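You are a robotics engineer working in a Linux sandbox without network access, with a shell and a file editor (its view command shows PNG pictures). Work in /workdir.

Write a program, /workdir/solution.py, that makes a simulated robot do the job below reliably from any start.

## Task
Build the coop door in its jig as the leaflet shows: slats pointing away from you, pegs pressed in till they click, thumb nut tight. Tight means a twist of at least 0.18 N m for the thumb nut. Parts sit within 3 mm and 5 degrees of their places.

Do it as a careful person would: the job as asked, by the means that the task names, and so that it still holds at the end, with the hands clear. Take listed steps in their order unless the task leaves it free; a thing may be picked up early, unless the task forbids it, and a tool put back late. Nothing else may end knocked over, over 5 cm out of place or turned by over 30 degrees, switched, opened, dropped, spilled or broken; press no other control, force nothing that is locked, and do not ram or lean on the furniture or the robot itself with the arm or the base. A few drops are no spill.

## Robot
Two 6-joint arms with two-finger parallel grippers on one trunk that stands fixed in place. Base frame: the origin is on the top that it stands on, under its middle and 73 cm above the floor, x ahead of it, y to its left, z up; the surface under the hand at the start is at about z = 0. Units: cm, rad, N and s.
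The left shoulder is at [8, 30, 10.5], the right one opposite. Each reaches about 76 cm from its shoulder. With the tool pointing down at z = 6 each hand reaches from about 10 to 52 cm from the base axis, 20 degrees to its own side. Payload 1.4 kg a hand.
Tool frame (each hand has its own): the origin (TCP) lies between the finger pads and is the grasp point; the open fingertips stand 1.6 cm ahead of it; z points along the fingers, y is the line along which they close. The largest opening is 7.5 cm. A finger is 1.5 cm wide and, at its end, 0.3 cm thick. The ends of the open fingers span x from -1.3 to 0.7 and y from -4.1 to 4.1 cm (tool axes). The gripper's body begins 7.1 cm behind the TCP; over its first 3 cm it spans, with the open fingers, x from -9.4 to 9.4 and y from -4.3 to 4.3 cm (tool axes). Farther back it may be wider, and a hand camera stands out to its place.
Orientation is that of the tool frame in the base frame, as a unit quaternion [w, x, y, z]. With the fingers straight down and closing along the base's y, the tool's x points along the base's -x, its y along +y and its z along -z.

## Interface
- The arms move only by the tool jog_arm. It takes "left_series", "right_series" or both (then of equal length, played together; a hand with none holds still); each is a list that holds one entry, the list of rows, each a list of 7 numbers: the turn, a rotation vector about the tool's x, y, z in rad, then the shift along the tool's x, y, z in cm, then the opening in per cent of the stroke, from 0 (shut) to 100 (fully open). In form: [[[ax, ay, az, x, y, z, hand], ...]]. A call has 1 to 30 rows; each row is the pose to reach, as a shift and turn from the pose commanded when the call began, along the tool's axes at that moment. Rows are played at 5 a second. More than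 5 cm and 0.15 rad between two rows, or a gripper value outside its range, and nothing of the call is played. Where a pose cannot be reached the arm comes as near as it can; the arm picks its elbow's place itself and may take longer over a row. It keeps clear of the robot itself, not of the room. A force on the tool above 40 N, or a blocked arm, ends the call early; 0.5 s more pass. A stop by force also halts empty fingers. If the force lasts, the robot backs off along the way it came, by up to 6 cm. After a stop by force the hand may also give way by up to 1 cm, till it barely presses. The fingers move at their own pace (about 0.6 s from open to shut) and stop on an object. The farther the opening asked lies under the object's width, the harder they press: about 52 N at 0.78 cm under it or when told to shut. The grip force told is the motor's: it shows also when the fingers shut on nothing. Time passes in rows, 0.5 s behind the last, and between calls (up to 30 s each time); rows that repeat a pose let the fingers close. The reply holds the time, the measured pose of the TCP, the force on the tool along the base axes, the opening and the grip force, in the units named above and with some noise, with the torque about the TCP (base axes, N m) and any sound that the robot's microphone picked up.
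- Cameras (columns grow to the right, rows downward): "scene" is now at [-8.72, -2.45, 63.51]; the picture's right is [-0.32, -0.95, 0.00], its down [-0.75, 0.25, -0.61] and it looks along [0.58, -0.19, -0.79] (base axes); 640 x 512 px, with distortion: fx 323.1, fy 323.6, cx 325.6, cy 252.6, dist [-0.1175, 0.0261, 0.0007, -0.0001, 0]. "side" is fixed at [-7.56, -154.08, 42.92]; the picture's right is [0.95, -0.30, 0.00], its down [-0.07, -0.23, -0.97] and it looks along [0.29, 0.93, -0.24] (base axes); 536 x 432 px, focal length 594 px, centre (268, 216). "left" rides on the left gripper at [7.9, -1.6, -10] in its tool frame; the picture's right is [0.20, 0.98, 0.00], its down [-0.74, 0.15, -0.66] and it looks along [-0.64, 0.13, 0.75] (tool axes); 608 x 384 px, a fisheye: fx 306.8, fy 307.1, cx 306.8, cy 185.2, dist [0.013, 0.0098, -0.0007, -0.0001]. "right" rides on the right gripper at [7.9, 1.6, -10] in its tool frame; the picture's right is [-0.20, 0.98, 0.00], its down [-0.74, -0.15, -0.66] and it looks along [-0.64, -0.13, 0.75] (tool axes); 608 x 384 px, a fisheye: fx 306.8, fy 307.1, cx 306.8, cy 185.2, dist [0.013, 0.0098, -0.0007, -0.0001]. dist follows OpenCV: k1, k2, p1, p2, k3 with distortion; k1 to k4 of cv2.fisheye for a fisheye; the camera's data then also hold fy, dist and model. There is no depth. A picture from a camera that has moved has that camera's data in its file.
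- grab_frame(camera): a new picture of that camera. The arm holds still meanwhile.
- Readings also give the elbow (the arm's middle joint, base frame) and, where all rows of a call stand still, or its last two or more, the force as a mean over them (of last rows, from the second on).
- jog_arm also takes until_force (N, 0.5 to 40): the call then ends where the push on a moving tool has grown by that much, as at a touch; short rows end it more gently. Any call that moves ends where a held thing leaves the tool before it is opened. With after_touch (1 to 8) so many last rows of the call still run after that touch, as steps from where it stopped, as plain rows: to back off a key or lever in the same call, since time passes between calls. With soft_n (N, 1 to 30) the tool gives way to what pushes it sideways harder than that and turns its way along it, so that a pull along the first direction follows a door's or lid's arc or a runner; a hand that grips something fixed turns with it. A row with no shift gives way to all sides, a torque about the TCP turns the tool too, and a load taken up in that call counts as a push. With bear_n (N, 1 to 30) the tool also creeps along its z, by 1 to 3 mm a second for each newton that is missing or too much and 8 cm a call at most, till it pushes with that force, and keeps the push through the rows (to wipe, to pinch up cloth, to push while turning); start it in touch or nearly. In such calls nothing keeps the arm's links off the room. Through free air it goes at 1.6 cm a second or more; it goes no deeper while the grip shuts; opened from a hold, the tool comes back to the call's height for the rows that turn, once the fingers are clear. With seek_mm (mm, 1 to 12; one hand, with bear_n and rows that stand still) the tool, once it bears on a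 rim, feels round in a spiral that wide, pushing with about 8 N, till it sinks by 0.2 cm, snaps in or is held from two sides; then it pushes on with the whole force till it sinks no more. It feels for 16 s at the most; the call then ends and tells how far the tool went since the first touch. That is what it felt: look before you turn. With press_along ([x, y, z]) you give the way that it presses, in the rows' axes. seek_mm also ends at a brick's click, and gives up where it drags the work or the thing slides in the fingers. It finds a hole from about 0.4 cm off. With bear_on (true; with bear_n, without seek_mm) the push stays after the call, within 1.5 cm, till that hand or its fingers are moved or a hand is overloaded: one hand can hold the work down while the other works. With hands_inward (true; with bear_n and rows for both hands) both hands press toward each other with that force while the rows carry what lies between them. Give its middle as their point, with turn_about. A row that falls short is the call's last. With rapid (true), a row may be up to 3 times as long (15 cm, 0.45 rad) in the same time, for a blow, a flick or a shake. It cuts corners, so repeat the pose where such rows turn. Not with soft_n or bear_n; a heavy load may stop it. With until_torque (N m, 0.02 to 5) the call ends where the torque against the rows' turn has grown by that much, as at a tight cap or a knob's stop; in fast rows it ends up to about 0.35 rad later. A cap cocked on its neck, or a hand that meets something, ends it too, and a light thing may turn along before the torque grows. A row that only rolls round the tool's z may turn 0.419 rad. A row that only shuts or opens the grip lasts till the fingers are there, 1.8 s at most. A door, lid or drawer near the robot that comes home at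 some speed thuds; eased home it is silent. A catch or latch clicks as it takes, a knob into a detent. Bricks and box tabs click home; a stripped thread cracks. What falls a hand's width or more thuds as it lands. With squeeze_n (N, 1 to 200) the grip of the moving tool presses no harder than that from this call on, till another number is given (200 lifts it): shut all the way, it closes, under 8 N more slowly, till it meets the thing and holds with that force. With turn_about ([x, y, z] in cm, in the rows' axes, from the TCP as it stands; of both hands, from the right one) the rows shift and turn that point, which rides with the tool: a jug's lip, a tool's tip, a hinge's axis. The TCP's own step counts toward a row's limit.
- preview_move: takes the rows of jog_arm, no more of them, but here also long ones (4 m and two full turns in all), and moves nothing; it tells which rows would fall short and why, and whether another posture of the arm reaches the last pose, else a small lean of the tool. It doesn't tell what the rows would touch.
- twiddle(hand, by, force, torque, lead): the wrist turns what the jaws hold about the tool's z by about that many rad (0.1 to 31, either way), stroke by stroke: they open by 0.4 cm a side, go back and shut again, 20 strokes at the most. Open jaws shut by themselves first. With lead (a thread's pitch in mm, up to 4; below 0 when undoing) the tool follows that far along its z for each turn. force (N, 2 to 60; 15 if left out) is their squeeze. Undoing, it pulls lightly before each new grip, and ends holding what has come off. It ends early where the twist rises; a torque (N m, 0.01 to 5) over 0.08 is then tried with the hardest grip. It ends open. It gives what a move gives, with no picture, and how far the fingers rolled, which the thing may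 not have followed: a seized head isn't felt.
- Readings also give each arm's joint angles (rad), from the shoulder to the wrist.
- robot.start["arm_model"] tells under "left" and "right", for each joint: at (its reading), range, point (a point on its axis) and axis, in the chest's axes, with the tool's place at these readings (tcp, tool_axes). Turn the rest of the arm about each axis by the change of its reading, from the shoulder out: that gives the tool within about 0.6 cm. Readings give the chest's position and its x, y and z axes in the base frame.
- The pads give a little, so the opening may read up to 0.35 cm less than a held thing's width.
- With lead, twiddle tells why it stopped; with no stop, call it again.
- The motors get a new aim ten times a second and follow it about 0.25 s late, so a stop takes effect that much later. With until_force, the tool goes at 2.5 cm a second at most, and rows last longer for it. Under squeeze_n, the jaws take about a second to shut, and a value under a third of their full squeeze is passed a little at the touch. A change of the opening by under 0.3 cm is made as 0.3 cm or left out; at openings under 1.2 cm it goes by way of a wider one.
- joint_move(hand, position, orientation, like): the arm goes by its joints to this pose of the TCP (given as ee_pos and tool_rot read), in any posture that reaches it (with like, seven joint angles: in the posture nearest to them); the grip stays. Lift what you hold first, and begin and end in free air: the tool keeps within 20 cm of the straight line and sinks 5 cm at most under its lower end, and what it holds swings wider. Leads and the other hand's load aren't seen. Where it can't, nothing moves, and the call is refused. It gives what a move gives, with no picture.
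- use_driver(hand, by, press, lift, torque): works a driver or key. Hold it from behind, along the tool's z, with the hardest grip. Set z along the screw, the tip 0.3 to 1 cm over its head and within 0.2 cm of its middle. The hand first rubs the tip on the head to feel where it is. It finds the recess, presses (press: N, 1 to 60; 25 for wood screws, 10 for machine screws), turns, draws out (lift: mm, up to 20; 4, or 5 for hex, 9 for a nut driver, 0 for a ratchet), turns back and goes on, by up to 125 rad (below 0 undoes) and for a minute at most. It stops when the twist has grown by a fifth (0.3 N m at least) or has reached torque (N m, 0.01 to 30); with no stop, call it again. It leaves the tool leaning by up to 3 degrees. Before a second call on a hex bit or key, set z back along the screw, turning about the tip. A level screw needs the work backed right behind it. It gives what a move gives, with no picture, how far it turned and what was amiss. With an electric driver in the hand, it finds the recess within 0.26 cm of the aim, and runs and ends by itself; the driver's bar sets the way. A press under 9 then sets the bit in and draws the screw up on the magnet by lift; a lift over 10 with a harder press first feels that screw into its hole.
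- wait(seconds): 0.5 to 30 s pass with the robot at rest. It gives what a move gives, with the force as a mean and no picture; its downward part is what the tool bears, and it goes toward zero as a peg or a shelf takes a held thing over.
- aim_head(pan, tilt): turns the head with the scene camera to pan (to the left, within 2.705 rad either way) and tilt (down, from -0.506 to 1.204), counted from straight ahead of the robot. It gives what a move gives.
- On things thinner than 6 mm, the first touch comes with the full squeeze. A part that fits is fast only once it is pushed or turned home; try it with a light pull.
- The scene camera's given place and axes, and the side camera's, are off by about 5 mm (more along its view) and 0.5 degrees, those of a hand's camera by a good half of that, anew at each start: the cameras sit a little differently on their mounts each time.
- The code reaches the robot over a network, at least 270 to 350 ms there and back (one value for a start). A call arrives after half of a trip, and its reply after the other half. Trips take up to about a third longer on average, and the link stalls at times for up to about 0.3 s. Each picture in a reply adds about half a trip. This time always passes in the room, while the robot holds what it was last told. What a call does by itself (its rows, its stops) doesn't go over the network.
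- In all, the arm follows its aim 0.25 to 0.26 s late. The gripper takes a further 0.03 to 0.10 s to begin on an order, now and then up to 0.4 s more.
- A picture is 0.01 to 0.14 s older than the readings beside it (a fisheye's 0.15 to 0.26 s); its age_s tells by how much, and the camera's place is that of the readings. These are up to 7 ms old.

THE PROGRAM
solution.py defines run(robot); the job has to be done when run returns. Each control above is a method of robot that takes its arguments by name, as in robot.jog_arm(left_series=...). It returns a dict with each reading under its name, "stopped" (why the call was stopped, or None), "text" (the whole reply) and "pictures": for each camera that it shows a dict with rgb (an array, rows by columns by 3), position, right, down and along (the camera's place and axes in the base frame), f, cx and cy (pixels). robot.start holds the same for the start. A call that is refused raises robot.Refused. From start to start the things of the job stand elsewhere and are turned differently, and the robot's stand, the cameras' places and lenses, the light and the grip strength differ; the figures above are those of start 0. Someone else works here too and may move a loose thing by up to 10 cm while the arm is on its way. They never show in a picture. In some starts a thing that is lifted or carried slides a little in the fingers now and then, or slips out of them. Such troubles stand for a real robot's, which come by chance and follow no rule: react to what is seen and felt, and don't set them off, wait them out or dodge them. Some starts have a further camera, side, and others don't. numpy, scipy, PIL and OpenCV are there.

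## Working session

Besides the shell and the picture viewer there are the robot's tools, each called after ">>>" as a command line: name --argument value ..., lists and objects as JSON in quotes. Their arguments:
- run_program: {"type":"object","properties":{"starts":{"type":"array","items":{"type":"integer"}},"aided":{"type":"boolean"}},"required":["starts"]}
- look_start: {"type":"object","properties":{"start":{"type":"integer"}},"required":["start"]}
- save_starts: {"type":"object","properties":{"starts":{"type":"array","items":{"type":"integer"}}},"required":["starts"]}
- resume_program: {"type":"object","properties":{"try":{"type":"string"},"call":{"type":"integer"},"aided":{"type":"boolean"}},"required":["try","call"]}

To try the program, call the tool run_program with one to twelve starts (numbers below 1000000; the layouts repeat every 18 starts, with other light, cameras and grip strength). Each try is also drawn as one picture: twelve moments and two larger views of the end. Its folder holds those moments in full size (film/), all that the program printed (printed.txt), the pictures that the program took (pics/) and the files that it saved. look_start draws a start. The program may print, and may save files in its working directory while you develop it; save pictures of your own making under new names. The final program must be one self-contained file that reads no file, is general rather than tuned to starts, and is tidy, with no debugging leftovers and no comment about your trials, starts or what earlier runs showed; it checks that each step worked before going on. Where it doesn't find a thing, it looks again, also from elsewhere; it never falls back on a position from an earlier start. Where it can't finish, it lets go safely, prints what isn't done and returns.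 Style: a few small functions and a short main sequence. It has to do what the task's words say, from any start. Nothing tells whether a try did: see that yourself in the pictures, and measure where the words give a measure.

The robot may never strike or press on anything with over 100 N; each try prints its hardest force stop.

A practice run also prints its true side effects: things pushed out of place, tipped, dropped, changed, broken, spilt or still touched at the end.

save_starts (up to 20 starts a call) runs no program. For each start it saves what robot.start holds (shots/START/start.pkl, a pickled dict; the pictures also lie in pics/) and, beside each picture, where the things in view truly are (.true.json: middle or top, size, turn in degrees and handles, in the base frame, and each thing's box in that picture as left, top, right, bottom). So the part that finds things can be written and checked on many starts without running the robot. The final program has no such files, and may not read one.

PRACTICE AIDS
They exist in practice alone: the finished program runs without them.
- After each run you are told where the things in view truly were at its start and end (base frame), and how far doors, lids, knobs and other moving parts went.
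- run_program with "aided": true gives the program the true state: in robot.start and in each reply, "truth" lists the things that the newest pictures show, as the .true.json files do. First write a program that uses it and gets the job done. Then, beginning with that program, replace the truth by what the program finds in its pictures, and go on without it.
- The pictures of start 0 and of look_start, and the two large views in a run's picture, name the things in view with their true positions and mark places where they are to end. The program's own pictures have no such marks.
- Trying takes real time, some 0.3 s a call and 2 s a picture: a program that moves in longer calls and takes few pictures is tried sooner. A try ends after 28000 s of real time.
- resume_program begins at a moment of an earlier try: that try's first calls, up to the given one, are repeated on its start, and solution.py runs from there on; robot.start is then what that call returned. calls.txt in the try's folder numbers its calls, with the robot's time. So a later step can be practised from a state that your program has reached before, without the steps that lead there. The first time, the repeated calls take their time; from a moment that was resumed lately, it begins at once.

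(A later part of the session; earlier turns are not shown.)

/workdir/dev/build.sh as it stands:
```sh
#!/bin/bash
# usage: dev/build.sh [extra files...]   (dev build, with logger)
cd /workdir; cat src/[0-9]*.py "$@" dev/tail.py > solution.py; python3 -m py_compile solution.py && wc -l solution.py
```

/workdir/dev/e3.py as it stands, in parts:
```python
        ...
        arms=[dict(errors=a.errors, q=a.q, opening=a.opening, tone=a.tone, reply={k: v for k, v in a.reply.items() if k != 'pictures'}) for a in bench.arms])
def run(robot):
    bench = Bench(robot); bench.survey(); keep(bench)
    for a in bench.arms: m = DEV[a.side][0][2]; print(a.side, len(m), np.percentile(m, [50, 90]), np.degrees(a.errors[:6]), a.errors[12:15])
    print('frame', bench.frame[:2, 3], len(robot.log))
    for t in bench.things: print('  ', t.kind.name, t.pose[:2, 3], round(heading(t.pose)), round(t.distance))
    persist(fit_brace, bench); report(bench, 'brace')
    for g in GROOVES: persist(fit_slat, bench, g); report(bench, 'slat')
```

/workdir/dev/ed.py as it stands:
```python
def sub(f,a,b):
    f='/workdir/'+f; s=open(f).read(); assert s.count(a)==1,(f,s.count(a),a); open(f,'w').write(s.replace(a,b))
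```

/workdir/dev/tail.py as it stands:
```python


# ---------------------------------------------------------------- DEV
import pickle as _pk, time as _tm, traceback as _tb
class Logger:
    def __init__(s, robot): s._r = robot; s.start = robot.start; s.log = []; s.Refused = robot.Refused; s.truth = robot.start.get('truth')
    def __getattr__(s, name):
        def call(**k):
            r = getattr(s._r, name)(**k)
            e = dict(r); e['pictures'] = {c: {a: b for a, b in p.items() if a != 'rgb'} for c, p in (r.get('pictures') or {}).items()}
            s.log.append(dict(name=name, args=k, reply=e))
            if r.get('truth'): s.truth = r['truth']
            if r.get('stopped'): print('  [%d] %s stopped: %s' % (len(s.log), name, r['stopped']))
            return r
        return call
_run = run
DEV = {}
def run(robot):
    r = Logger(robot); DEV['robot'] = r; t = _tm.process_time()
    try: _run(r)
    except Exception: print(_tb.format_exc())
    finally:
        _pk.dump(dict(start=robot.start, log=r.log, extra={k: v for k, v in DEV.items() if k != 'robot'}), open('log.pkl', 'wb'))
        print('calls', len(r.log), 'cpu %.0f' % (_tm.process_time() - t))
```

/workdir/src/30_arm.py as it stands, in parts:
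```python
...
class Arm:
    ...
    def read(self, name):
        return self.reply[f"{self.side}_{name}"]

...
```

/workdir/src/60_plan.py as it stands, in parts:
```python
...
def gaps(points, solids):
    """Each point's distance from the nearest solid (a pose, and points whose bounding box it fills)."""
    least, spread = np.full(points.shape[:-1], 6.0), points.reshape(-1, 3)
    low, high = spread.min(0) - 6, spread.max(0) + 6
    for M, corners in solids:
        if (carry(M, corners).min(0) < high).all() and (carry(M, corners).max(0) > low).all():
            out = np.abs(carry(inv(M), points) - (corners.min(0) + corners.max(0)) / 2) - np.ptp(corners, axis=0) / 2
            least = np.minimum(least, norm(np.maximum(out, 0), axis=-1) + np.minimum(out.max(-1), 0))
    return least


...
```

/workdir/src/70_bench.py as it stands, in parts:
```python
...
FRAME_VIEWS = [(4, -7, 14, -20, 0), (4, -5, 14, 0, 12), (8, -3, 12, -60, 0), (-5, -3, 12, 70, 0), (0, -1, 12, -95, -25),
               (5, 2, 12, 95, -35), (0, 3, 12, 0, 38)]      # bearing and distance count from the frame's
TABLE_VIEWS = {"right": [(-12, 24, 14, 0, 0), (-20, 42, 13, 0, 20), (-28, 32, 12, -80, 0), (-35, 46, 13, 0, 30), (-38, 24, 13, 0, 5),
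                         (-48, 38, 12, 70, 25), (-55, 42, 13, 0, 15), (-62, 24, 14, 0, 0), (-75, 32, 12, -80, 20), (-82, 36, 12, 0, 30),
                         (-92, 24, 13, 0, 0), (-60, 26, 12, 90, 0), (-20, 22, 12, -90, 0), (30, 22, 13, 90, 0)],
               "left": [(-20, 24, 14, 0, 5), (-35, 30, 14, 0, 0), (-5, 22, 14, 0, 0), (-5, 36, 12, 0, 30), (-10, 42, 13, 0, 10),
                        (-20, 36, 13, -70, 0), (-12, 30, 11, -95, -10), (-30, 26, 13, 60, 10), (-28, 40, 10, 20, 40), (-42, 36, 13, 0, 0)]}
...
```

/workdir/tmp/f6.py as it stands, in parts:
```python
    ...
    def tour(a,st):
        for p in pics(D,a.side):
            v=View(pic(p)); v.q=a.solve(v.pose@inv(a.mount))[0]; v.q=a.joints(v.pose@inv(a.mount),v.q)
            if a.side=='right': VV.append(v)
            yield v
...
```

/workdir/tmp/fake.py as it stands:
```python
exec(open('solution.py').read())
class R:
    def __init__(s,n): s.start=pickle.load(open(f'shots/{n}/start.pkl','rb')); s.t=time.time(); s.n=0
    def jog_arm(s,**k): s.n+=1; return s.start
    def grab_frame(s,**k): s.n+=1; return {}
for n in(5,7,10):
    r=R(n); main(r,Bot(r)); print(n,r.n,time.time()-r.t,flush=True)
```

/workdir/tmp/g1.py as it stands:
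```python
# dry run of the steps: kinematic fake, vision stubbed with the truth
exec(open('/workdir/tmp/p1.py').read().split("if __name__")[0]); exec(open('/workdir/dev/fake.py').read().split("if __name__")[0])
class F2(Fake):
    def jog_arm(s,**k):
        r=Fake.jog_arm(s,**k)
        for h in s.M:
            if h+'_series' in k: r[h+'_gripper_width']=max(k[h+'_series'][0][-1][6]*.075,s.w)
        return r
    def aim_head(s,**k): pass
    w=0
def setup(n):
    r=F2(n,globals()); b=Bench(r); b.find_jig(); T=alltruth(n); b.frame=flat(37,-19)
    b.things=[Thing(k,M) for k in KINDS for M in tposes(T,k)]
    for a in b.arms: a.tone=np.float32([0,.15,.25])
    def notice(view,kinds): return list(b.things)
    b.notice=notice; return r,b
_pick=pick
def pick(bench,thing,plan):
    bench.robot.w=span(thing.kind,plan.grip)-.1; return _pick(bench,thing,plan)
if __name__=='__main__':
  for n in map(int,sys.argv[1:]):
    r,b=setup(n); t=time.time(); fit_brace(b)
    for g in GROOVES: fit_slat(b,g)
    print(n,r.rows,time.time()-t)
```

```bash
cd /workdir && python3 - <<'E'
exec(open('dev/ed.py').read())
sub('src/60_plan.py','np.full(points.shape[:-1], 6.0)','np.full(points.shape[:-1], 8.0)')
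sub('src/60_plan.py','spread.min(0) - 6, spread.max(0) + 6','spread.min(0) - 8, spread.max(0) + 8')
sub('dev/tail.py','''def run(robot):
    r = Logger(robot)''','''_print = print
np.set_printoptions(suppress=True, linewidth=220, precision=2)
def print(*a):
    with open('out.txt', 'a') as f: _print('[%d]' % len(DEV['robot'].log), *a, file=f)
def run(robot):
    r = Logger(robot)''')
sub('dev/tail.py',"except Exception: print(_tb.format_exc())","except Exception as e: print(_tb.format_exc()); _print('CRASH', repr(e)[:100])")
sub('dev/tail.py',"print('calls'","_print('calls'")
E
cat > tmp/g2.py <<'E'
exec(open('/workdir/tmp/g1.py').read().split("if __name__")[0])
r,b=setup(2)
print(len(list(b.tour(b.left,TABLE_VIEWS['left']))),len(TABLE_VIEWS['left']))
st=list(np.add(FRAME_VIEWS,[19.5,33,0,0,0]))+TABLE_VIEWS['right']; print([len(list(b.tour(b.right,[s]))) for s in st], r.rows)
E
python3 tmp/g2.py; dev/build.sh dev/e3.py
```

```text
1226 solution.pyTraceback (most recent call last):
  File "/workdir/tmp/g2.py", line 1, in <module>
    exec(open('/workdir/tmp/g1.py').read().split("if __name__")[0])
    ~~~~^^^^^^^^^^^^^^^^^^^^^^^^^^^^^^^^^^^^^^^^^^^^^^^^^^^^^^^^^^^
  File "<string>", line 2
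    exec(open('/workdir/tmp/p1.py').read().split("
                                                 ^
SyntaxError: unterminated string literal (detected at line 2)
```

```bash
cd /workdir && sed -i "1s/.*/exec(open('\/workdir\/tmp\/g1.py').read().rsplit('if __name__',1)[0])/" tmp/g2.py && python3 tmp/g2.py
```

```text
10 10
[1, 1, 1, 1, 1, 1, 1, 1, 1, 1, 1, 1, 1, 1, 1, 1, 1, 1, 1, 1, 1] 997
```

>>> run_program --starts '[2,17,16]' --aided true

```text
start 2: the program ran to its end; ended at 614 s after 176 calls; force stops 2, the hardest at 45 N; side effects: none; picture: runs/012_start2/film.png
truly, at the start (base frame, cm): pointed brace middle [46.3, -43.5, 0.8], turned 2.0 degrees; pointed slat middle [33.0, 6.4, 0.6], turned -88.0 degrees; pointed slat middle [29.4, 16.6, 0.6], turned -82.0 degrees; pointed slat middle [38.0, 37.8, 0.6], turned 91.0 degrees; pointed slat middle [34.9, 26.9, 0.6], turned -86.0 degrees; turn button middle [23.3, -73.0, 0.6], turned -154.0 degrees; wooden peg middle [54.8, -54.5, 0.7], turned -14.0 degrees; wooden peg middle [19.0, -35.6, 0.7], turned -105.0 degrees; wooden peg middle [13.7, -63.6, 0.7], turned 152.0 degrees; wooden peg middle [19.5, -64.3, 0.7], turned 101.0 degrees; wooden peg middle [47.3, -66.8, 0.7], turned -73.0 degrees; wooden peg middle [18.5, -26.0, 0.7], turned -134.0 degrees; wooden peg middle [6.6, -46.6, 0.7], turned 166.0 degrees; wooden peg middle [36.3, -49.5, 0.7], turned 138.0 degrees; thumb nut middle [36.4, -69.2, 0.8], turned -76.0 degrees; door frame middle [37.0, -19.0, 4.3], turned -90.0 degrees
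truly, at the end (base frame, cm): pointed brace middle [37.1, -19.0, 2.5], turned -58.0 degrees; pointed slat middle [37.8, -28.3, 4.0], turned -90.0 degrees; pointed slat middle [38.1, -22.1, 4.0], turned -90.0 degrees; pointed slat middle [38.0, 37.8, 0.6], turned 91.0 degrees; pointed slat middle [38.4, -15.9, 4.0], turned -90.0 degrees; turn button middle [23.3, -73.0, 0.6], turned -154.0 degrees; wooden peg middle [54.8, -54.5, 0.7], turned -14.0 degrees; wooden peg middle [19.0, -35.6, 0.7], turned -105.0 degrees; wooden peg middle [13.7, -63.6, 0.7], turned 152.0 degrees; wooden peg middle [19.5, -64.3, 0.7], turned 101.0 degrees; wooden peg middle [47.3, -66.8, 0.7], turned -73.0 degrees; wooden peg middle [18.5, -26.0, 0.7], turned -134.0 degrees; wooden peg middle [6.6, -46.6, 0.7], turned 166.0 degrees; wooden peg middle [36.3, -49.5, 0.7], turned 138.0 degrees; thumb nut middle [36.4, -69.2, 0.8], turned -76.0 degrees; peg block middle [28.0, -57.5, 1.1], turned -90.0 degrees
CRASH Trouble("the left arm's way is blocked")
calls 176 cpu 34

start 17: the program ran to its end; ended at 756 s after 214 calls; force stops 0; side effects: none; picture: runs/012_start17/film.png
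truly, at the start (base frame, cm): pointed brace middle [54.7, -51.4, 0.8], turned -48.0 degrees; pointed slat middle [34.2, 5.0, 0.6], turned -87.0 degrees; pointed slat middle [23.9, 13.0, 0.6], turned 89.0 degrees; pointed slat middle [56.9, 17.6, 0.6], turned 94.0 degrees; pointed slat middle [37.7, 31.4, 0.6], turned -115.0 degrees; turn button middle [54.9, -69.7, 0.6], turned 136.0 degrees; wooden peg middle [16.5, -23.7, 0.7], turned -95.0 degrees; wooden peg middle [39.3, -52.6, 0.7], turned 164.0 degrees; wooden peg middle [15.8, -58.1, 0.7], turned 114.0 degrees; wooden peg middle [24.2, -44.0, 0.7], turned 6.0 degrees; wooden peg middle [40.3, -64.0, 0.7], turned -103.0 degrees; wooden peg middle [39.1, -71.7, 0.7], turned -135.0 degrees; wooden peg middle [12.2, -71.7, 0.7], turned -116.0 degrees; wooden peg middle [17.9, -69.4, 0.7], turned -12.0 degrees; thumb nut middle [15.3, -40.4, 0.8], turned 44.0 degrees; peg block middle [28.0, -57.5, 1.1], turned -90.0 degrees
truly, at the end (base frame, cm): pointed brace middle [37.1, -19.0, 2.5], turned -58.0 degrees; pointed slat middle [37.3, -28.3, 4.0], turned -90.0 degrees; pointed slat middle [37.4, -22.1, 4.0], turned -90.0 degrees; pointed slat middle [37.4, -15.9, 4.0], turned -90.0 degrees; pointed slat middle [37.4, -9.7, 4.0], turned -90.0 degrees; turn button middle [54.9, -69.7, 0.6], turned 136.0 degrees; wooden peg middle [16.5, -23.7, 0.7], turned -95.0 degrees; wooden peg middle [39.3, -52.6, 0.7], turned 164.0 degrees; wooden peg middle [15.8, -58.1, 0.7], turned 114.0 degrees; wooden peg middle [24.2, -44.0, 0.7], turned 6.0 degrees; wooden peg middle [40.3, -64.0, 0.7], turned -103.0 degrees; wooden peg middle [39.1, -71.7, 0.7], turned -135.0 degrees; wooden peg middle [12.2, -71.7, 0.7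], turned -116.0 degrees; wooden peg middle [17.9, -69.4, 0.7], turned -12.0 degrees; thumb nut middle [15.3, -40.4, 0.8], turned 44.0 degrees; door frame middle [37.0, -19.0, 4.3], turned -90.0 degrees
calls 214 cpu 43

start 16: the program ran to its end; ended at 1205 s after 304 calls; force stops 0; side effects: none; picture: runs/012_start16/film.png
truly, at the start (base frame, cm): pointed brace middle [44.6, -43.1, 0.8], turned -1.0 degrees; pointed slat middle [33.5, 5.8, 0.6], turned -93.0 degrees; pointed slat middle [39.2, 12.9, 0.6], turned -90.0 degrees; pointed slat middle [32.6, 21.7, 0.6], turned 96.0 degrees; pointed slat middle [36.2, 33.7, 0.6], turned 80.0 degrees; turn button middle [40.4, -53.3, 0.6], turned -37.0 degrees; wooden peg middle [19.5, -64.2, 0.7], turned -11.0 degrees; wooden peg middle [30.4, -69.2, 0.7], turned 174.0 degrees; wooden peg middle [56.4, -57.7, 0.7], turned -38.0 degrees; wooden peg middle [25.7, -42.3, 0.7], turned 167.0 degrees; wooden peg middle [26.7, -38.7, 0.6], turned -115.0 degrees; wooden peg middle [14.3, -23.8, 0.7], turned -5.0 degrees; wooden peg middle [47.8, -71.2, 0.7], turned -115.0 degrees; wooden peg middle [49.0, -50.1, 0.7], turned -107.0 degrees; thumb nut middle [39.0, -62.2, 0.8], turned -154.0 degrees; peg block middle [28.0, -57.5, 1.1], turned -90.0 degrees
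truly, at the end (base frame, cm): pointed brace middle [37.0, -19.1, 3.4], turned -58.0 degrees; pointed slat middle [37.3, -28.4, 4.2], turned -90.0 degrees; pointed slat middle [39.2, 12.9, 0.6], turned -90.0 degrees; pointed slat middle [32.6, 21.7, 0.6], turned 96.0 degrees; pointed slat middle [36.2, 33.7, 0.6], turned 80.0 degrees; turn button middle [40.4, -53.3, 0.6], turned -37.0 degrees; wooden peg middle [19.5, -64.2, 0.7], turned -11.0 degrees; wooden peg middle [30.4, -69.2, 0.7], turned 174.0 degrees; wooden peg middle [56.4, -57.7, 0.7], turned -38.0 degrees; wooden peg middle [25.7, -42.3, 0.7], turned 167.0 degrees; wooden peg middle [26.7, -38.7, 0.6], turned -115.0 degrees; wooden peg middle [14.3, -23.8, 0.7], turned -5.0 degrees; wooden peg middle [47.8, -71.2, 0.7], turned -115.0 degrees; wooden peg middle [49.0, -50.1, 0.7], turned -107.0 degrees; thumb nut middle [39.0, -62.2, 0.8], turned -154.0 degrees; door frame middle [37.0, -19.0, 4.3], turned -90.0 degrees
CRASH Trouble('a part keeps getting away')
calls 304 cpu 102
```

```bash
cd /workdir; for r in 012_start2 012_start17 012_start16; do echo == $r; grep -v '^\[[0-9]*\]    \(peg\|slat\|turn\|thumb\|brace\)\|^  \|Traceback' runs/$r/out.txt | sed 's/\(slat\|brace\) [0-9]* \[(.*//' | cut -c1-190; done
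```

```text
== 012_start2
[78] right 121 [0.32 0.67] [ 0.55  0.01 -0.18  0.29  1.9   1.14] [ 1.07  0.59 -0.31]
[78] left 38 [0.22 0.58] [-0.01  0.1   0.04 -1.36  0.63  2.  ] [ 0.38  0.01 -0.24]
[78] frame [ 37.88 -18.62] 78
[91]    pick brace [ 46.9  -42.96] 2 score 1.00 off [-0.07 -0.01  0.02] width 3.09
[95]    hold brace shown 0.45 agreed 0.65 [-0.    0.58 -0.22  0.67 -0.02  0.06]
[97]    glide [ 0.01 -0.08 -0.06] [-0.32 -0.05  0.06] F [0.1, 0.6, -2.1] [0.02, -0.02, 0.01] 3.09
[98]    glide [-0.03 -0.36  0.71] [-0.04 -0.26  0.5 ] F [0.7, -0.5, 20.6] [-0.12, 0.16, 0.01] 3.13
[101] 
[110]    pick slat [33.84  6.8 ] 2 score 1.00 off [-0.04  0.   -0.02] width 4.73
[114]    hold slat shown 0.65 agreed 0.65 [-0.   -0.14 -0.17 -0.   -0.05  0.15]
[117]    glide [-0.12  0.02  0.23] [0.03 0.22 0.02] F [-3.9, -0.4, 3.5] [-0.01, -0.01, 0.02] 4.73
[118]    glide [0.32 0.07 0.31] [ 0.16 -0.7   0.02] F [0.1, -1.0, 2.2] [0.02, 0.11, 0.04] 4.73
[121] 
[127]    pick slat [30.27 16.99] 8 score 0.97 off [0.02 0.02 0.06] width 4.73
[131]    hold slat shown 0.51 agreed 0.76 [ 0.    1.56 -0.54 -5.85 -0.02  0.41]
[134]    glide [0.5  0.07 0.56] [ 0.13 -1.52 -0.11] F [-2.6, -0.4, 18.3] [0.17, 0.2, -0.17] 4.73
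[135]    glide [0.97 0.13 0.5 ] [ 0.02 -2.32 -0.02] F [-7.1, -2.2, 15.4] [0.11, -0.18, -0.16] 4.73
[138] 
[146]    pick slat [35.63 27.01] 4 score 0.93 off [ 0.24 -0.04  0.08] width 4.73
[158]    pick slat [24.2   9.49] 20 score 1.00 off [0.03 0.02 0.07] width 4.73
[162]    hold slat shown 0.61 agreed 0.55 [ 0.    3.17 -0.93 -0.79  0.08  0.85]
[165]    glide [0.18 0.05 0.66] [ 0.44 -0.9  -0.21] F [-4.1, 0.1, 21.9] [-0.39, 0.0, -0.32] 4.73
[166]    glide [0.56 0.13 0.69] [ 0.54 -1.7   0.03] F [-4.2, -2.5, 18.7] [0.37, -0.36, -0.13] 4.73
[169] 
[171]   [171] jog_arm stopped: stopped in row 12 (left hand): the force on the tool passed its limit at 45 N (the readings are from after the stop); the commanded pose is now the measured on
[173]   [173] jog_arm stopped: stopped in row 6 (left hand): the force on the tool passed its limit at 42 N (the readings are from after the stop); the commanded pose is now the measured one
[175]   [175] jog_arm stopped: stopped in row 3 (left hand): the arm was blocked; the commanded pose is now the measured one
<run_path>.Trouble: the left arm's way is blocked

== 012_start17
[78] right 121 [0.46 0.73] [ 0.22  0.48 -0.25 -0.57  0.72 -0.01] [-0.1  -0.17 -0.31]
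[78] left 51 [0.31 0.63] [ 0.32  0.32  0.34 -0.37  1.57 -1.31] [ 0.18 -0.48  0.  ]
[78] frame [ 37.12 -19.25] 78
[88]    pick brace [ 54.78 -51.61] 131 score 0.98 off [ 0.27 -0.09  0.26] width 3.12
[92]    hold brace shown 0.45 agreed 0.87 [ 0.   -0.52  0.02 -0.28 -0.01  0.16]
[95]    glide [0.03 0.02 0.05] [-0.11 -0.3  -0.16] F [3.3, 3.6, 0.5] [-0.02, 0.02, 0.02] 3.12
[96]    glide [-0.05  0.3   0.65] [0.36 0.29 0.49] F [2.1, 2.4, 14.8] [0.01, 0.25, -0.04] 3.12
[99] 
[105]    pick slat [34.21  4.85] 3 score 1.00 off [ 0.02 -0.12 -0.03] width 4.71
[109]    hold slat shown 0.63 agreed 0.32 [ 0.   -0.12  0.24  0.05  0.02  0.05]
[112]    glide [-0.21 -0.01  0.15] [ 0.22  0.34 -0.06] F [2.7, 0.2, 6.8] [-0.02, 0.18, 0.01] 4.71
[113]    glide [ 0.23 -0.05  0.2 ] [ 0.23 -0.35 -0.07] F [2.5, 1.8, 2.4] [0.02, -0.11, 0.0] 4.71
[116] 
[127]    pick slat [24.09 12.81] 179 score 0.97 off [ 0.08  0.06 -0.08] width 4.71
[139]    pick slat [24.1   8.87] -10 score 1.00 off [ 0.04  0.02 -0.07] width 4.71
[143]    hold slat shown 0.64 agreed 0.50 [ 0.    0.86 -0.24 -0.18  0.02  0.19]
[146]    glide [-0.15 -0.04  0.38] [ 0.11  0.31 -0.19] F [-1.3, -0.8, 18.3] [0.18, 0.08, 0.0] 4.71
[147]    glide [ 0.3  -0.01  0.43] [ 0.1  -0.84 -0.08] F [-4.1, -2.2, 15.6] [0.25, -0.22, 0.01] 4.71
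[150] 
[160]    pick slat [57.39 17.52] -175 score 0.86 off [ 0.12 -0.04  0.18] width 4.71
[173]    pick slat [24.57  9.05] 35 score 1.00 off [ 0.   -0.12 -0.05] width 4.71
[177]    hold slat shown 0.64 agreed 0.87 [-0.    0.09  0.18  0.03  0.02  0.03]
[179]    glide [-0.54 -0.03  0.35] [0.08 1.08 0.24] F [-5.1, -4.2, 28.7] [0.68, 0.01, 0.08] 4.75
[180]    glide [ 0.44 -0.03 -0.06] [-0.43 -0.86 -0.07] F [-0.9, -0.8, 5.7] [-0.13, 0.11, 0.04] 4.71
[183] 
[188]   [188] jog_arm stopped: stopped in row 3 (left hand): the arm was blocked; the commanded pose is now the measured one
[193]    pick slat [37.59 31.43] -25 score 0.91 off [-0.08 -0.01 -0.02] width 4.71
[205]    pick slat [24.31  9.26] 19 score 1.00 off [-0.03 -0.    0.  ] width 4.71
[208]    hold slat shown 0.65 agreed 0.77 [ 0.    0.43 -0.2  -0.15  0.01  0.1 ]
[210]    glide [-0.02  0.02  0.14] [ 0.08 -0.04 -0.02] F [3.9, 2.6, 3.3] [-0.08, 0.15, -0.02] 4.71
[211]    glide [0.34 0.09 0.17] [ 0.22 -0.61 -0.12] F [-2.7, -2.8, -1.2] [0.0, -0.03, -0.02] 4.71
[214] 
== 012_start16
[78] right 107 [0.26 0.61] [-0.74  0.85 -0.56 -1.17 -0.36  5.24] [-1.35 -0.02 -0.44]
[78] left 57 [0.83 3.82] [ 0.24  0.72 -2.11  8.06  0.6   5.35] [ 2.04  0.69 -1.4 ]
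[78] frame [ 36.43 -19.  ] 78
[85]    pick brace [ 43.74 -43.27] -1 score 1.00 off [ 0.04  0.05 -0.01] width 3.12
[86]   [86] jog_arm stopped: stopped in row 5 (right hand): the held thing left the tool; the commanded pose is now the measured one
[88]    LOST
[97]    pick brace [ 44.11 -43.71] 176 score 0.98 off [-0.05  0.   -0.08] width 3.12
[101]    hold brace shown 0.46 agreed 0.79 [ 0.   -0.06 -0.3   0.2  -0.03  0.14]
[104]    glide [ 0.25 -0.   -0.02] [-0.15 -0.63 -0.05] F [-0.6, 0.5, -0.3] [0.02, 0.03, 0.03] 3.12
[105]    glide [0.14 0.04 0.7 ] [-0.28 -0.2   0.04] F [-3.7, -0.9, 18.4] [-0.01, -0.13, -0.09] 3.12
[108] 
[115]    pick slat [33.29  5.91] -4 score 1.00 off [0.03 0.14 0.16] width 4.7
[119]    hold slat shown 0.63 agreed 0.65 [ 0.    0.29 -0.52 -0.07 -0.04  0.03]
[121]    glide [-0.09 -0.09  0.22] [ 0.06  0.08 -0.38] F [3.3, -0.7, 9.4] [0.17, 0.11, -0.03] 4.7
[122]    glide [ 0.34 -0.02  0.28] [ 0.09 -0.84 -0.25] F [0.9, 0.4, 6.1] [0.01, 0.0, -0.03] 4.7
[125] 
[160]    LOST
[196]    LOST
[232]    LOST
[268]    LOST
[304]    LOST
<run_path>.Trouble: a part keeps getting away
```

```bash
cd /workdir && ls && wc -l src/*.py && cat src/00* src/10_geo.py src/15_things.py src/20_view.py src/25_hand.py
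```

```text
__pycache__
dev
pics
runs
shots
solution.py
src
start0
tmp
   75 src/10_geo.py
   60 src/15_things.py
   78 src/20_view.py
   29 src/25_hand.py
  175 src/30_arm.py
  126 src/40_calib.py
  163 src/50_find.py
  153 src/60_plan.py
  158 src/70_bench.py
  112 src/75_carry.py
   53 src/80_steps.py
 1182 total
"""Builds the coop door in its jig: brace, four slats, eight pegs, turn button, thumb nut.

Lengths are in cm, headings and tilts in degrees, poses are 4 x 4 matrices in the base frame.
"""
import cv2
import numpy as np
from scipy import ndimage
from scipy.optimize import least_squares
from scipy.spatial.transform import Rotation

inv, norm = np.linalg.inv, np.linalg.norm


class Trouble(Exception):
    """A step can't be finished."""


# ---------------------------------------------------------------- geometry

def pose(shift=(0, 0, 0), turn=(0, 0, 0)):
    """Pose (or array of poses) from a shift and a rotation vector."""
    shift, turn = np.broadcast_arrays(np.asarray(shift, float), np.asarray(turn, float))
    M = np.zeros(shift.shape[:-1] + (4, 4))
    M[..., :3, :3] = Rotation.from_rotvec(turn.reshape(-1, 3).copy()).as_matrix().reshape(M[..., :3, :3].shape)
    M[..., :3, 3], M[..., 3, 3] = shift, 1
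    return M


def from_axes(axes, place):
    u, _, vt = np.linalg.svd(np.transpose(axes))
    M = pose(place)
    M[:3, :3] = u @ vt
    return M


def twist(M):
    """Rotation vector and shift of a pose, as six numbers."""
    return np.concatenate([Rotation.from_matrix(M[..., :3, :3]).as_rotvec(), M[..., :3, 3]], -1)


def about(axis, degrees):
    return pose(turn=np.radians(degrees)[..., None] * np.eye(3)[axis])


def flat(x, y, z=0.0, yaw=0.0):
    return pose(np.stack(np.broadcast_arrays(x, y, z), -1)) @ about(2, np.asarray(yaw, float))


def tool(x, y, z, yaw=0.0, tilt=0.0):
    """Tool pose. Yaw is the heading from the hand's camera to its fingers; tilt swings them that way."""
    return flat(x, y, z, yaw) @ about(1, 180.0 - np.asarray(tilt, float))


def up(height):
    return flat(0, 0, height)


def carry(M, points):
    """Points moved by a pose (or by each of an array of poses)."""
    return np.asarray(points, float) @ np.swapaxes(M[..., :3, :3], -1, -2) + M[..., None, :3, 3]


def heading(M):
    return np.degrees(np.arctan2(M[..., 1, 0], M[..., 0, 0]))


def wrap(degrees, period=360):
    return (degrees + period / 2) % period - period / 2


def combos(*values):
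    """Every combination of the values, as one flat array for each."""
    return [a.ravel().astype(float) for a in np.meshgrid(*values, indexing="ij")]


# ---------------------------------------------------------------- the things, each in its own axes as it lies

def prism(outline, low, high):
    return np.array([[x, y, z] for z in (low, high) for x, y in outline], float)


def box(xs, ys, zs):
    return np.array([[x, y, z] for x in xs for y in ys for z in zs], float)


def circle(radius, corners=16):
    return radius * np.stack([f(np.arange(corners) * 2 * np.pi / corners) for f in (np.cos, np.sin)], 1)


def ramp(value, none, full):
    return np.clip((value - none) / (full - none), 0, 1)


class Kind:
    """A kind of thing: its convex pieces, its holes, and its tones beyond the table's (typical ones, and a test)."""

    def __init__(self, name, pieces, tones, likeness, period=180, holes=()):
        self.name, self.pieces, self.likeness, self.period = name, pieces, likeness, period
        self.tones, self.holes = np.array(tones, np.float32), np.reshape(holes, (-1, 3))
        self.points = np.concatenate(pieces)
        self.length, self.width, self.height = np.ptp(self.points, axis=0)


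TABLE = np.array([[-4, -79], [74, 42]])
FRAME_TOP, SLAT_THICK, BLOCK_TOP, NUT_THICK = 3.4, 1.2, 2.2, 1.6
DOOR_TOP, BRACE_SEAT, BOSS_TOP, STUD_TOP = FRAME_TOP + SLAT_THICK, 1.8, 4.7, 7.4
GROOVES = 6.2 * (np.arange(4) - 1.5)
HOLES = np.array([[x, y, FRAME_TOP] for x in (9.5, -9.5) for y in GROOVES])
STUD = (0, -14)
JIG = [box((-13.8, 13.8), (-18.3, 18.3), (0, 3)), box((-16.7, -13), (-18.3, 18.3), (0, 1.3)),
       box((-15.7, -14), (-14.5, 14.5), (0, 4.3)), box((-11.5, 11.5), (-16, 16), (0, 3.7)),
       box((-7, 7), (13, 16.6), (0, 4.8)), box((-1.3, 1.3), (-15.3, -12.7), (0, BOSS_TOP)),
       box((-0.3, 0.3), (-14.3, -13.7), (0, STUD_TOP))]
LEAFLET, LEAFLET_LEAN = box((0, 8), (-21.3, 21.3), (0, 30)), 25.0

# An upright peg has its tip at the origin. A lying one rests on its head's rim and on its shank, tip ahead.
UPRIGHT_PEG = [prism(circle(0.8), 2.6, 3.8), np.r_[prism(circle(0.4), 0.6, 2.6), prism(circle(0.22), 0, 0.01)]]
PEG_LYING = flat(1.87, 0, 0.29) @ about(1, -79.0)

BRACE = Kind("brace", [prism([(-14.05, 0), (-13.05, 1.6), (11.5, 1.6), (14.05, 0), (13.05, -1.6), (-11.5, -1.6)], 0, 1.6)], (0, 0, 0.08),
             lambda light, red, yellow: ramp(yellow - red, 0.02, 0.06) * ramp(yellow, 0.34, 0.26) * ramp(red, -0.25, -0.15))
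SLAT = Kind("slat", [prism([(-14, -2.4), (-14, 2.4), (11.76, 2.4), (14.16, 0), (11.76, -2.4)], 0, SLAT_THICK)], (0, 0.08, 0.47),
            lambda light, red, yellow: ramp(yellow - abs(red), 0.17, 0.3), 360, [(-9.5, 0, SLAT_THICK), (9.5, 0, SLAT_THICK)])
PEG = Kind("peg", [carry(PEG_LYING, piece) for piece in UPRIGHT_PEG], (0, 0.115, 0.06),
           lambda light, red, yellow: ramp(red, 0.04, 0.09) * ramp(red, 0.34, 0.26) * ramp(yellow, 0.3, 0.2), 360)
BUTTON = Kind("turn button", [box((-3.4, 3.4), (-1, 1), (0, 1.2))], (0, -0.7, 0.14),
              lambda light, red, yellow: ramp(red, -0.25, -0.4), 180, [(0, 0, 1.2)])
NUT = Kind("thumb nut", [prism(circle(1.4, 8), 0, NUT_THICK)], (-0.7, -0.11, -0.19),
           lambda light, red, yellow: ramp(light, -0.1, -0.3) * ramp(red + yellow + 0.15 * np.minimum(light + 0.8, 0), -0.1, -0.2)
           * ramp(red, -0.5, -0.35), 45, [(0, 0, NUT_THICK)])
BLOCK = Kind("peg block", [box((-7.7, 7.7), (-4.25, 4.25), (0, BLOCK_TOP))], (0, -0.04, -0.09),
             lambda light, red, yellow: ramp(red + yellow, -0.04, -0.09) * ramp(red + yellow, -0.28, -0.2))
KINDS = [BRACE, SLAT, PEG, BUTTON, NUT, BLOCK]


# ---------------------------------------------------------------- pictures

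class View:
    """A picture with its lens and pose. Its tones are brightness, red/green and green/blue, all as logs."""

    def __init__(self, picture):
        self.rgb = np.asarray(picture["rgb"], np.float32)
        self.pose = from_axes([picture["right"], picture["down"], picture["along"]], picture["position"])
        self.focal = np.array([picture["f"], picture.get("fy", picture["f"])])
        self.centre = np.array([picture["cx"], picture["cy"]])
        self.dist = np.r_[picture.get("dist", []), np.zeros(5)]
        self.fisheye = picture.get("model") == "fisheye"
        logs = np.log(cv2.GaussianBlur(self.rgb, (0, 0), 0.7) + 4)
        self.tones = np.dstack([logs.mean(2), logs[..., 0] - logs[..., 1], logs[..., 1] - logs[..., 2]])
        self.clear = np.ones(self.rgb.shape[:2], np.float32)

    def bend(self, d):
        """The lens' distortion of ideal picture coordinates."""
        k, r2 = self.dist, (d * d).sum(-1, keepdims=True)
        if self.fisheye:
            return d * (1 + r2 * (k[0] + r2 * (k[1] + r2 * (k[2] + r2 * k[3]))))
        p, r2 = k[[3, 2]], np.minimum(r2, 3)
        return d * (1 + r2 * (k[0] + r2 * (k[1] + r2 * k[4])) + 2 * (d @ p)[..., None]) + p * r2

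    def project(self, local):
        """Pixels of points given in the camera's own axes."""
        side = np.maximum(norm(local[..., :2], axis=-1), 1e-9)
        scale = np.arctan2(side, local[..., 2]) / side if self.fisheye else 1 / np.maximum(local[..., 2], 1e-3)
        return self.bend(local[..., :2] * scale[..., None]) * self.focal + self.centre

    def pixel(self, points):
        return self.project((np.asarray(points, float) - self.pose[:3, 3]) @ self.pose[:3, :3])

    def ray(self, pixels):
        """Directions of pixels in the camera's own axes."""
        seen = (np.asarray(pixels, float) - self.centre) / self.focal
        d = seen.copy()
        for _ in range(20):
            d += seen - self.bend(d)
        r = np.maximum(norm(d, axis=-1, keepdims=True), 1e-9)
        angle = r if self.fisheye else np.arctan(r)
        return np.concatenate([d / r * np.sin(angle), np.cos(angle)], -1)

    def ground(self, pixels, height):
        """Where the pixels' rays meet a level plane."""
        way = self.ray(pixels) @ self.pose[:3, :3].T
        return self.pose[:3, 3] + way * ((height - self.pose[2, 3]) / np.minimum(way[..., 2], -0.05))[..., None]

    def sample(self, pixels):
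        """Tones at a 2-d array of pixels, and whether each is in clear view."""
        u, v = np.moveaxis(pixels, -1, 0).astype(np.float32)
        return (cv2.remap(self.tones, u, v, cv2.INTER_LINEAR, borderMode=cv2.BORDER_REPLICATE),
                cv2.remap(self.clear, u, v, cv2.INTER_LINEAR) > 0.99)

    def plan(self, low, high, height, step):
        """The view from above of a level rectangle: its points, tones and clear part (rows run along x)."""
        x, y = np.meshgrid(*[np.arange(a, b, step) for a, b in zip(low[:2], high[:2])], indexing="ij")
        points = np.dstack([x, y, np.full_like(x, height)])
        return (points, *self.sample(self.pixel(points)))

    def balance(self, tone):
        """Makes the tones count from the table's: its given colour, and its brightness in this picture."""
        self.tones -= tone
        _, tones, clear = self.plan(*TABLE, 0, 0.7)
        plain = clear & (np.abs(tones[..., 1:]).max(-1) < 0.03)
        self.tones[..., 0] -= np.median(tones[plain, 0] if plain.sum() > 50 else self.tones[..., 0])

    def hide(self, points, margin=2):
        """Marks what lies behind the convex hull of these points as out of view."""
        points = np.asarray(points)
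        local = carry(inv(self.pose), (points[:, None] + np.linspace(0, 1, 5)[:, None, None, None] * (points - points[:, None])).reshape(-1, 3))
        local = local[local[:, 2] > (0.05 if self.fisheye else 0.4) * norm(local, axis=1)]
        if len(local):
            hull = cv2.convexHull(np.int32(self.project(local)))
            cv2.fillConvexPoly(self.clear, hull, 0)
            cv2.polylines(self.clear, [hull], True, 0, 2 * margin)


# ---------------------------------------------------------------- the hand's shape, in the tool frame

# Cuts through a finger: z, and there its ends along x and its thickness.
FINGER = np.array([[1.6, -0.3, 0.7, 0.25], [0.8, -0.95, 0.7, 0.35], [0, -1.5, 0.7, 0.47], [-1.3, -2.4, 0.7, 0.72],
                   [-2.4, -3.6, 0.7, 1.15], [-3.5, -5.5, 0.7, 1.6], [-4.3, -7.3, 0.7, 1.9], [-5.2, -9.4, 0.7, 2.3],
                   [-7, -9.4, 0.7, 2.4]])
PAD = np.array([0.15, 0, 1.12])      # the middle of the pads' ends
# Balls (middle, radius) round the gripper's body and its camera's stalk.
BODY = np.array([[0, 0, -10, 4], [0, 0, -15, 3.6], [-5, 0, -9, 3], [5.5, 0, -10.7, 1.8]])


def finger_points(opening, across=2):
    """Points on both fingers, by finger and cut."""
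    return np.array([[[[x, side * (opening / 2 + y), z] for x in np.linspace(back, front, across) for y in (0, thick)]
                      for z, back, front, thick in FINGER] for side in (-1, 1)])


def hide_hand(view, hand, opening):
    for finger in finger_points(opening):
        for cuts in (finger[:4], finger[3:]):
            view.hide(carry(hand, cuts.reshape(-1, 3)))
    view.clear[int(0.8 * len(view.clear)):] = 0


def pinch(x, y, z, yaw=0.0, tilt=0.0):
    """The tool pose that has the pads' ends at this point."""
    return tool(x, y, z, yaw, tilt) @ pose(-PAD)

cat: 'src/00*': No such file or directory
```

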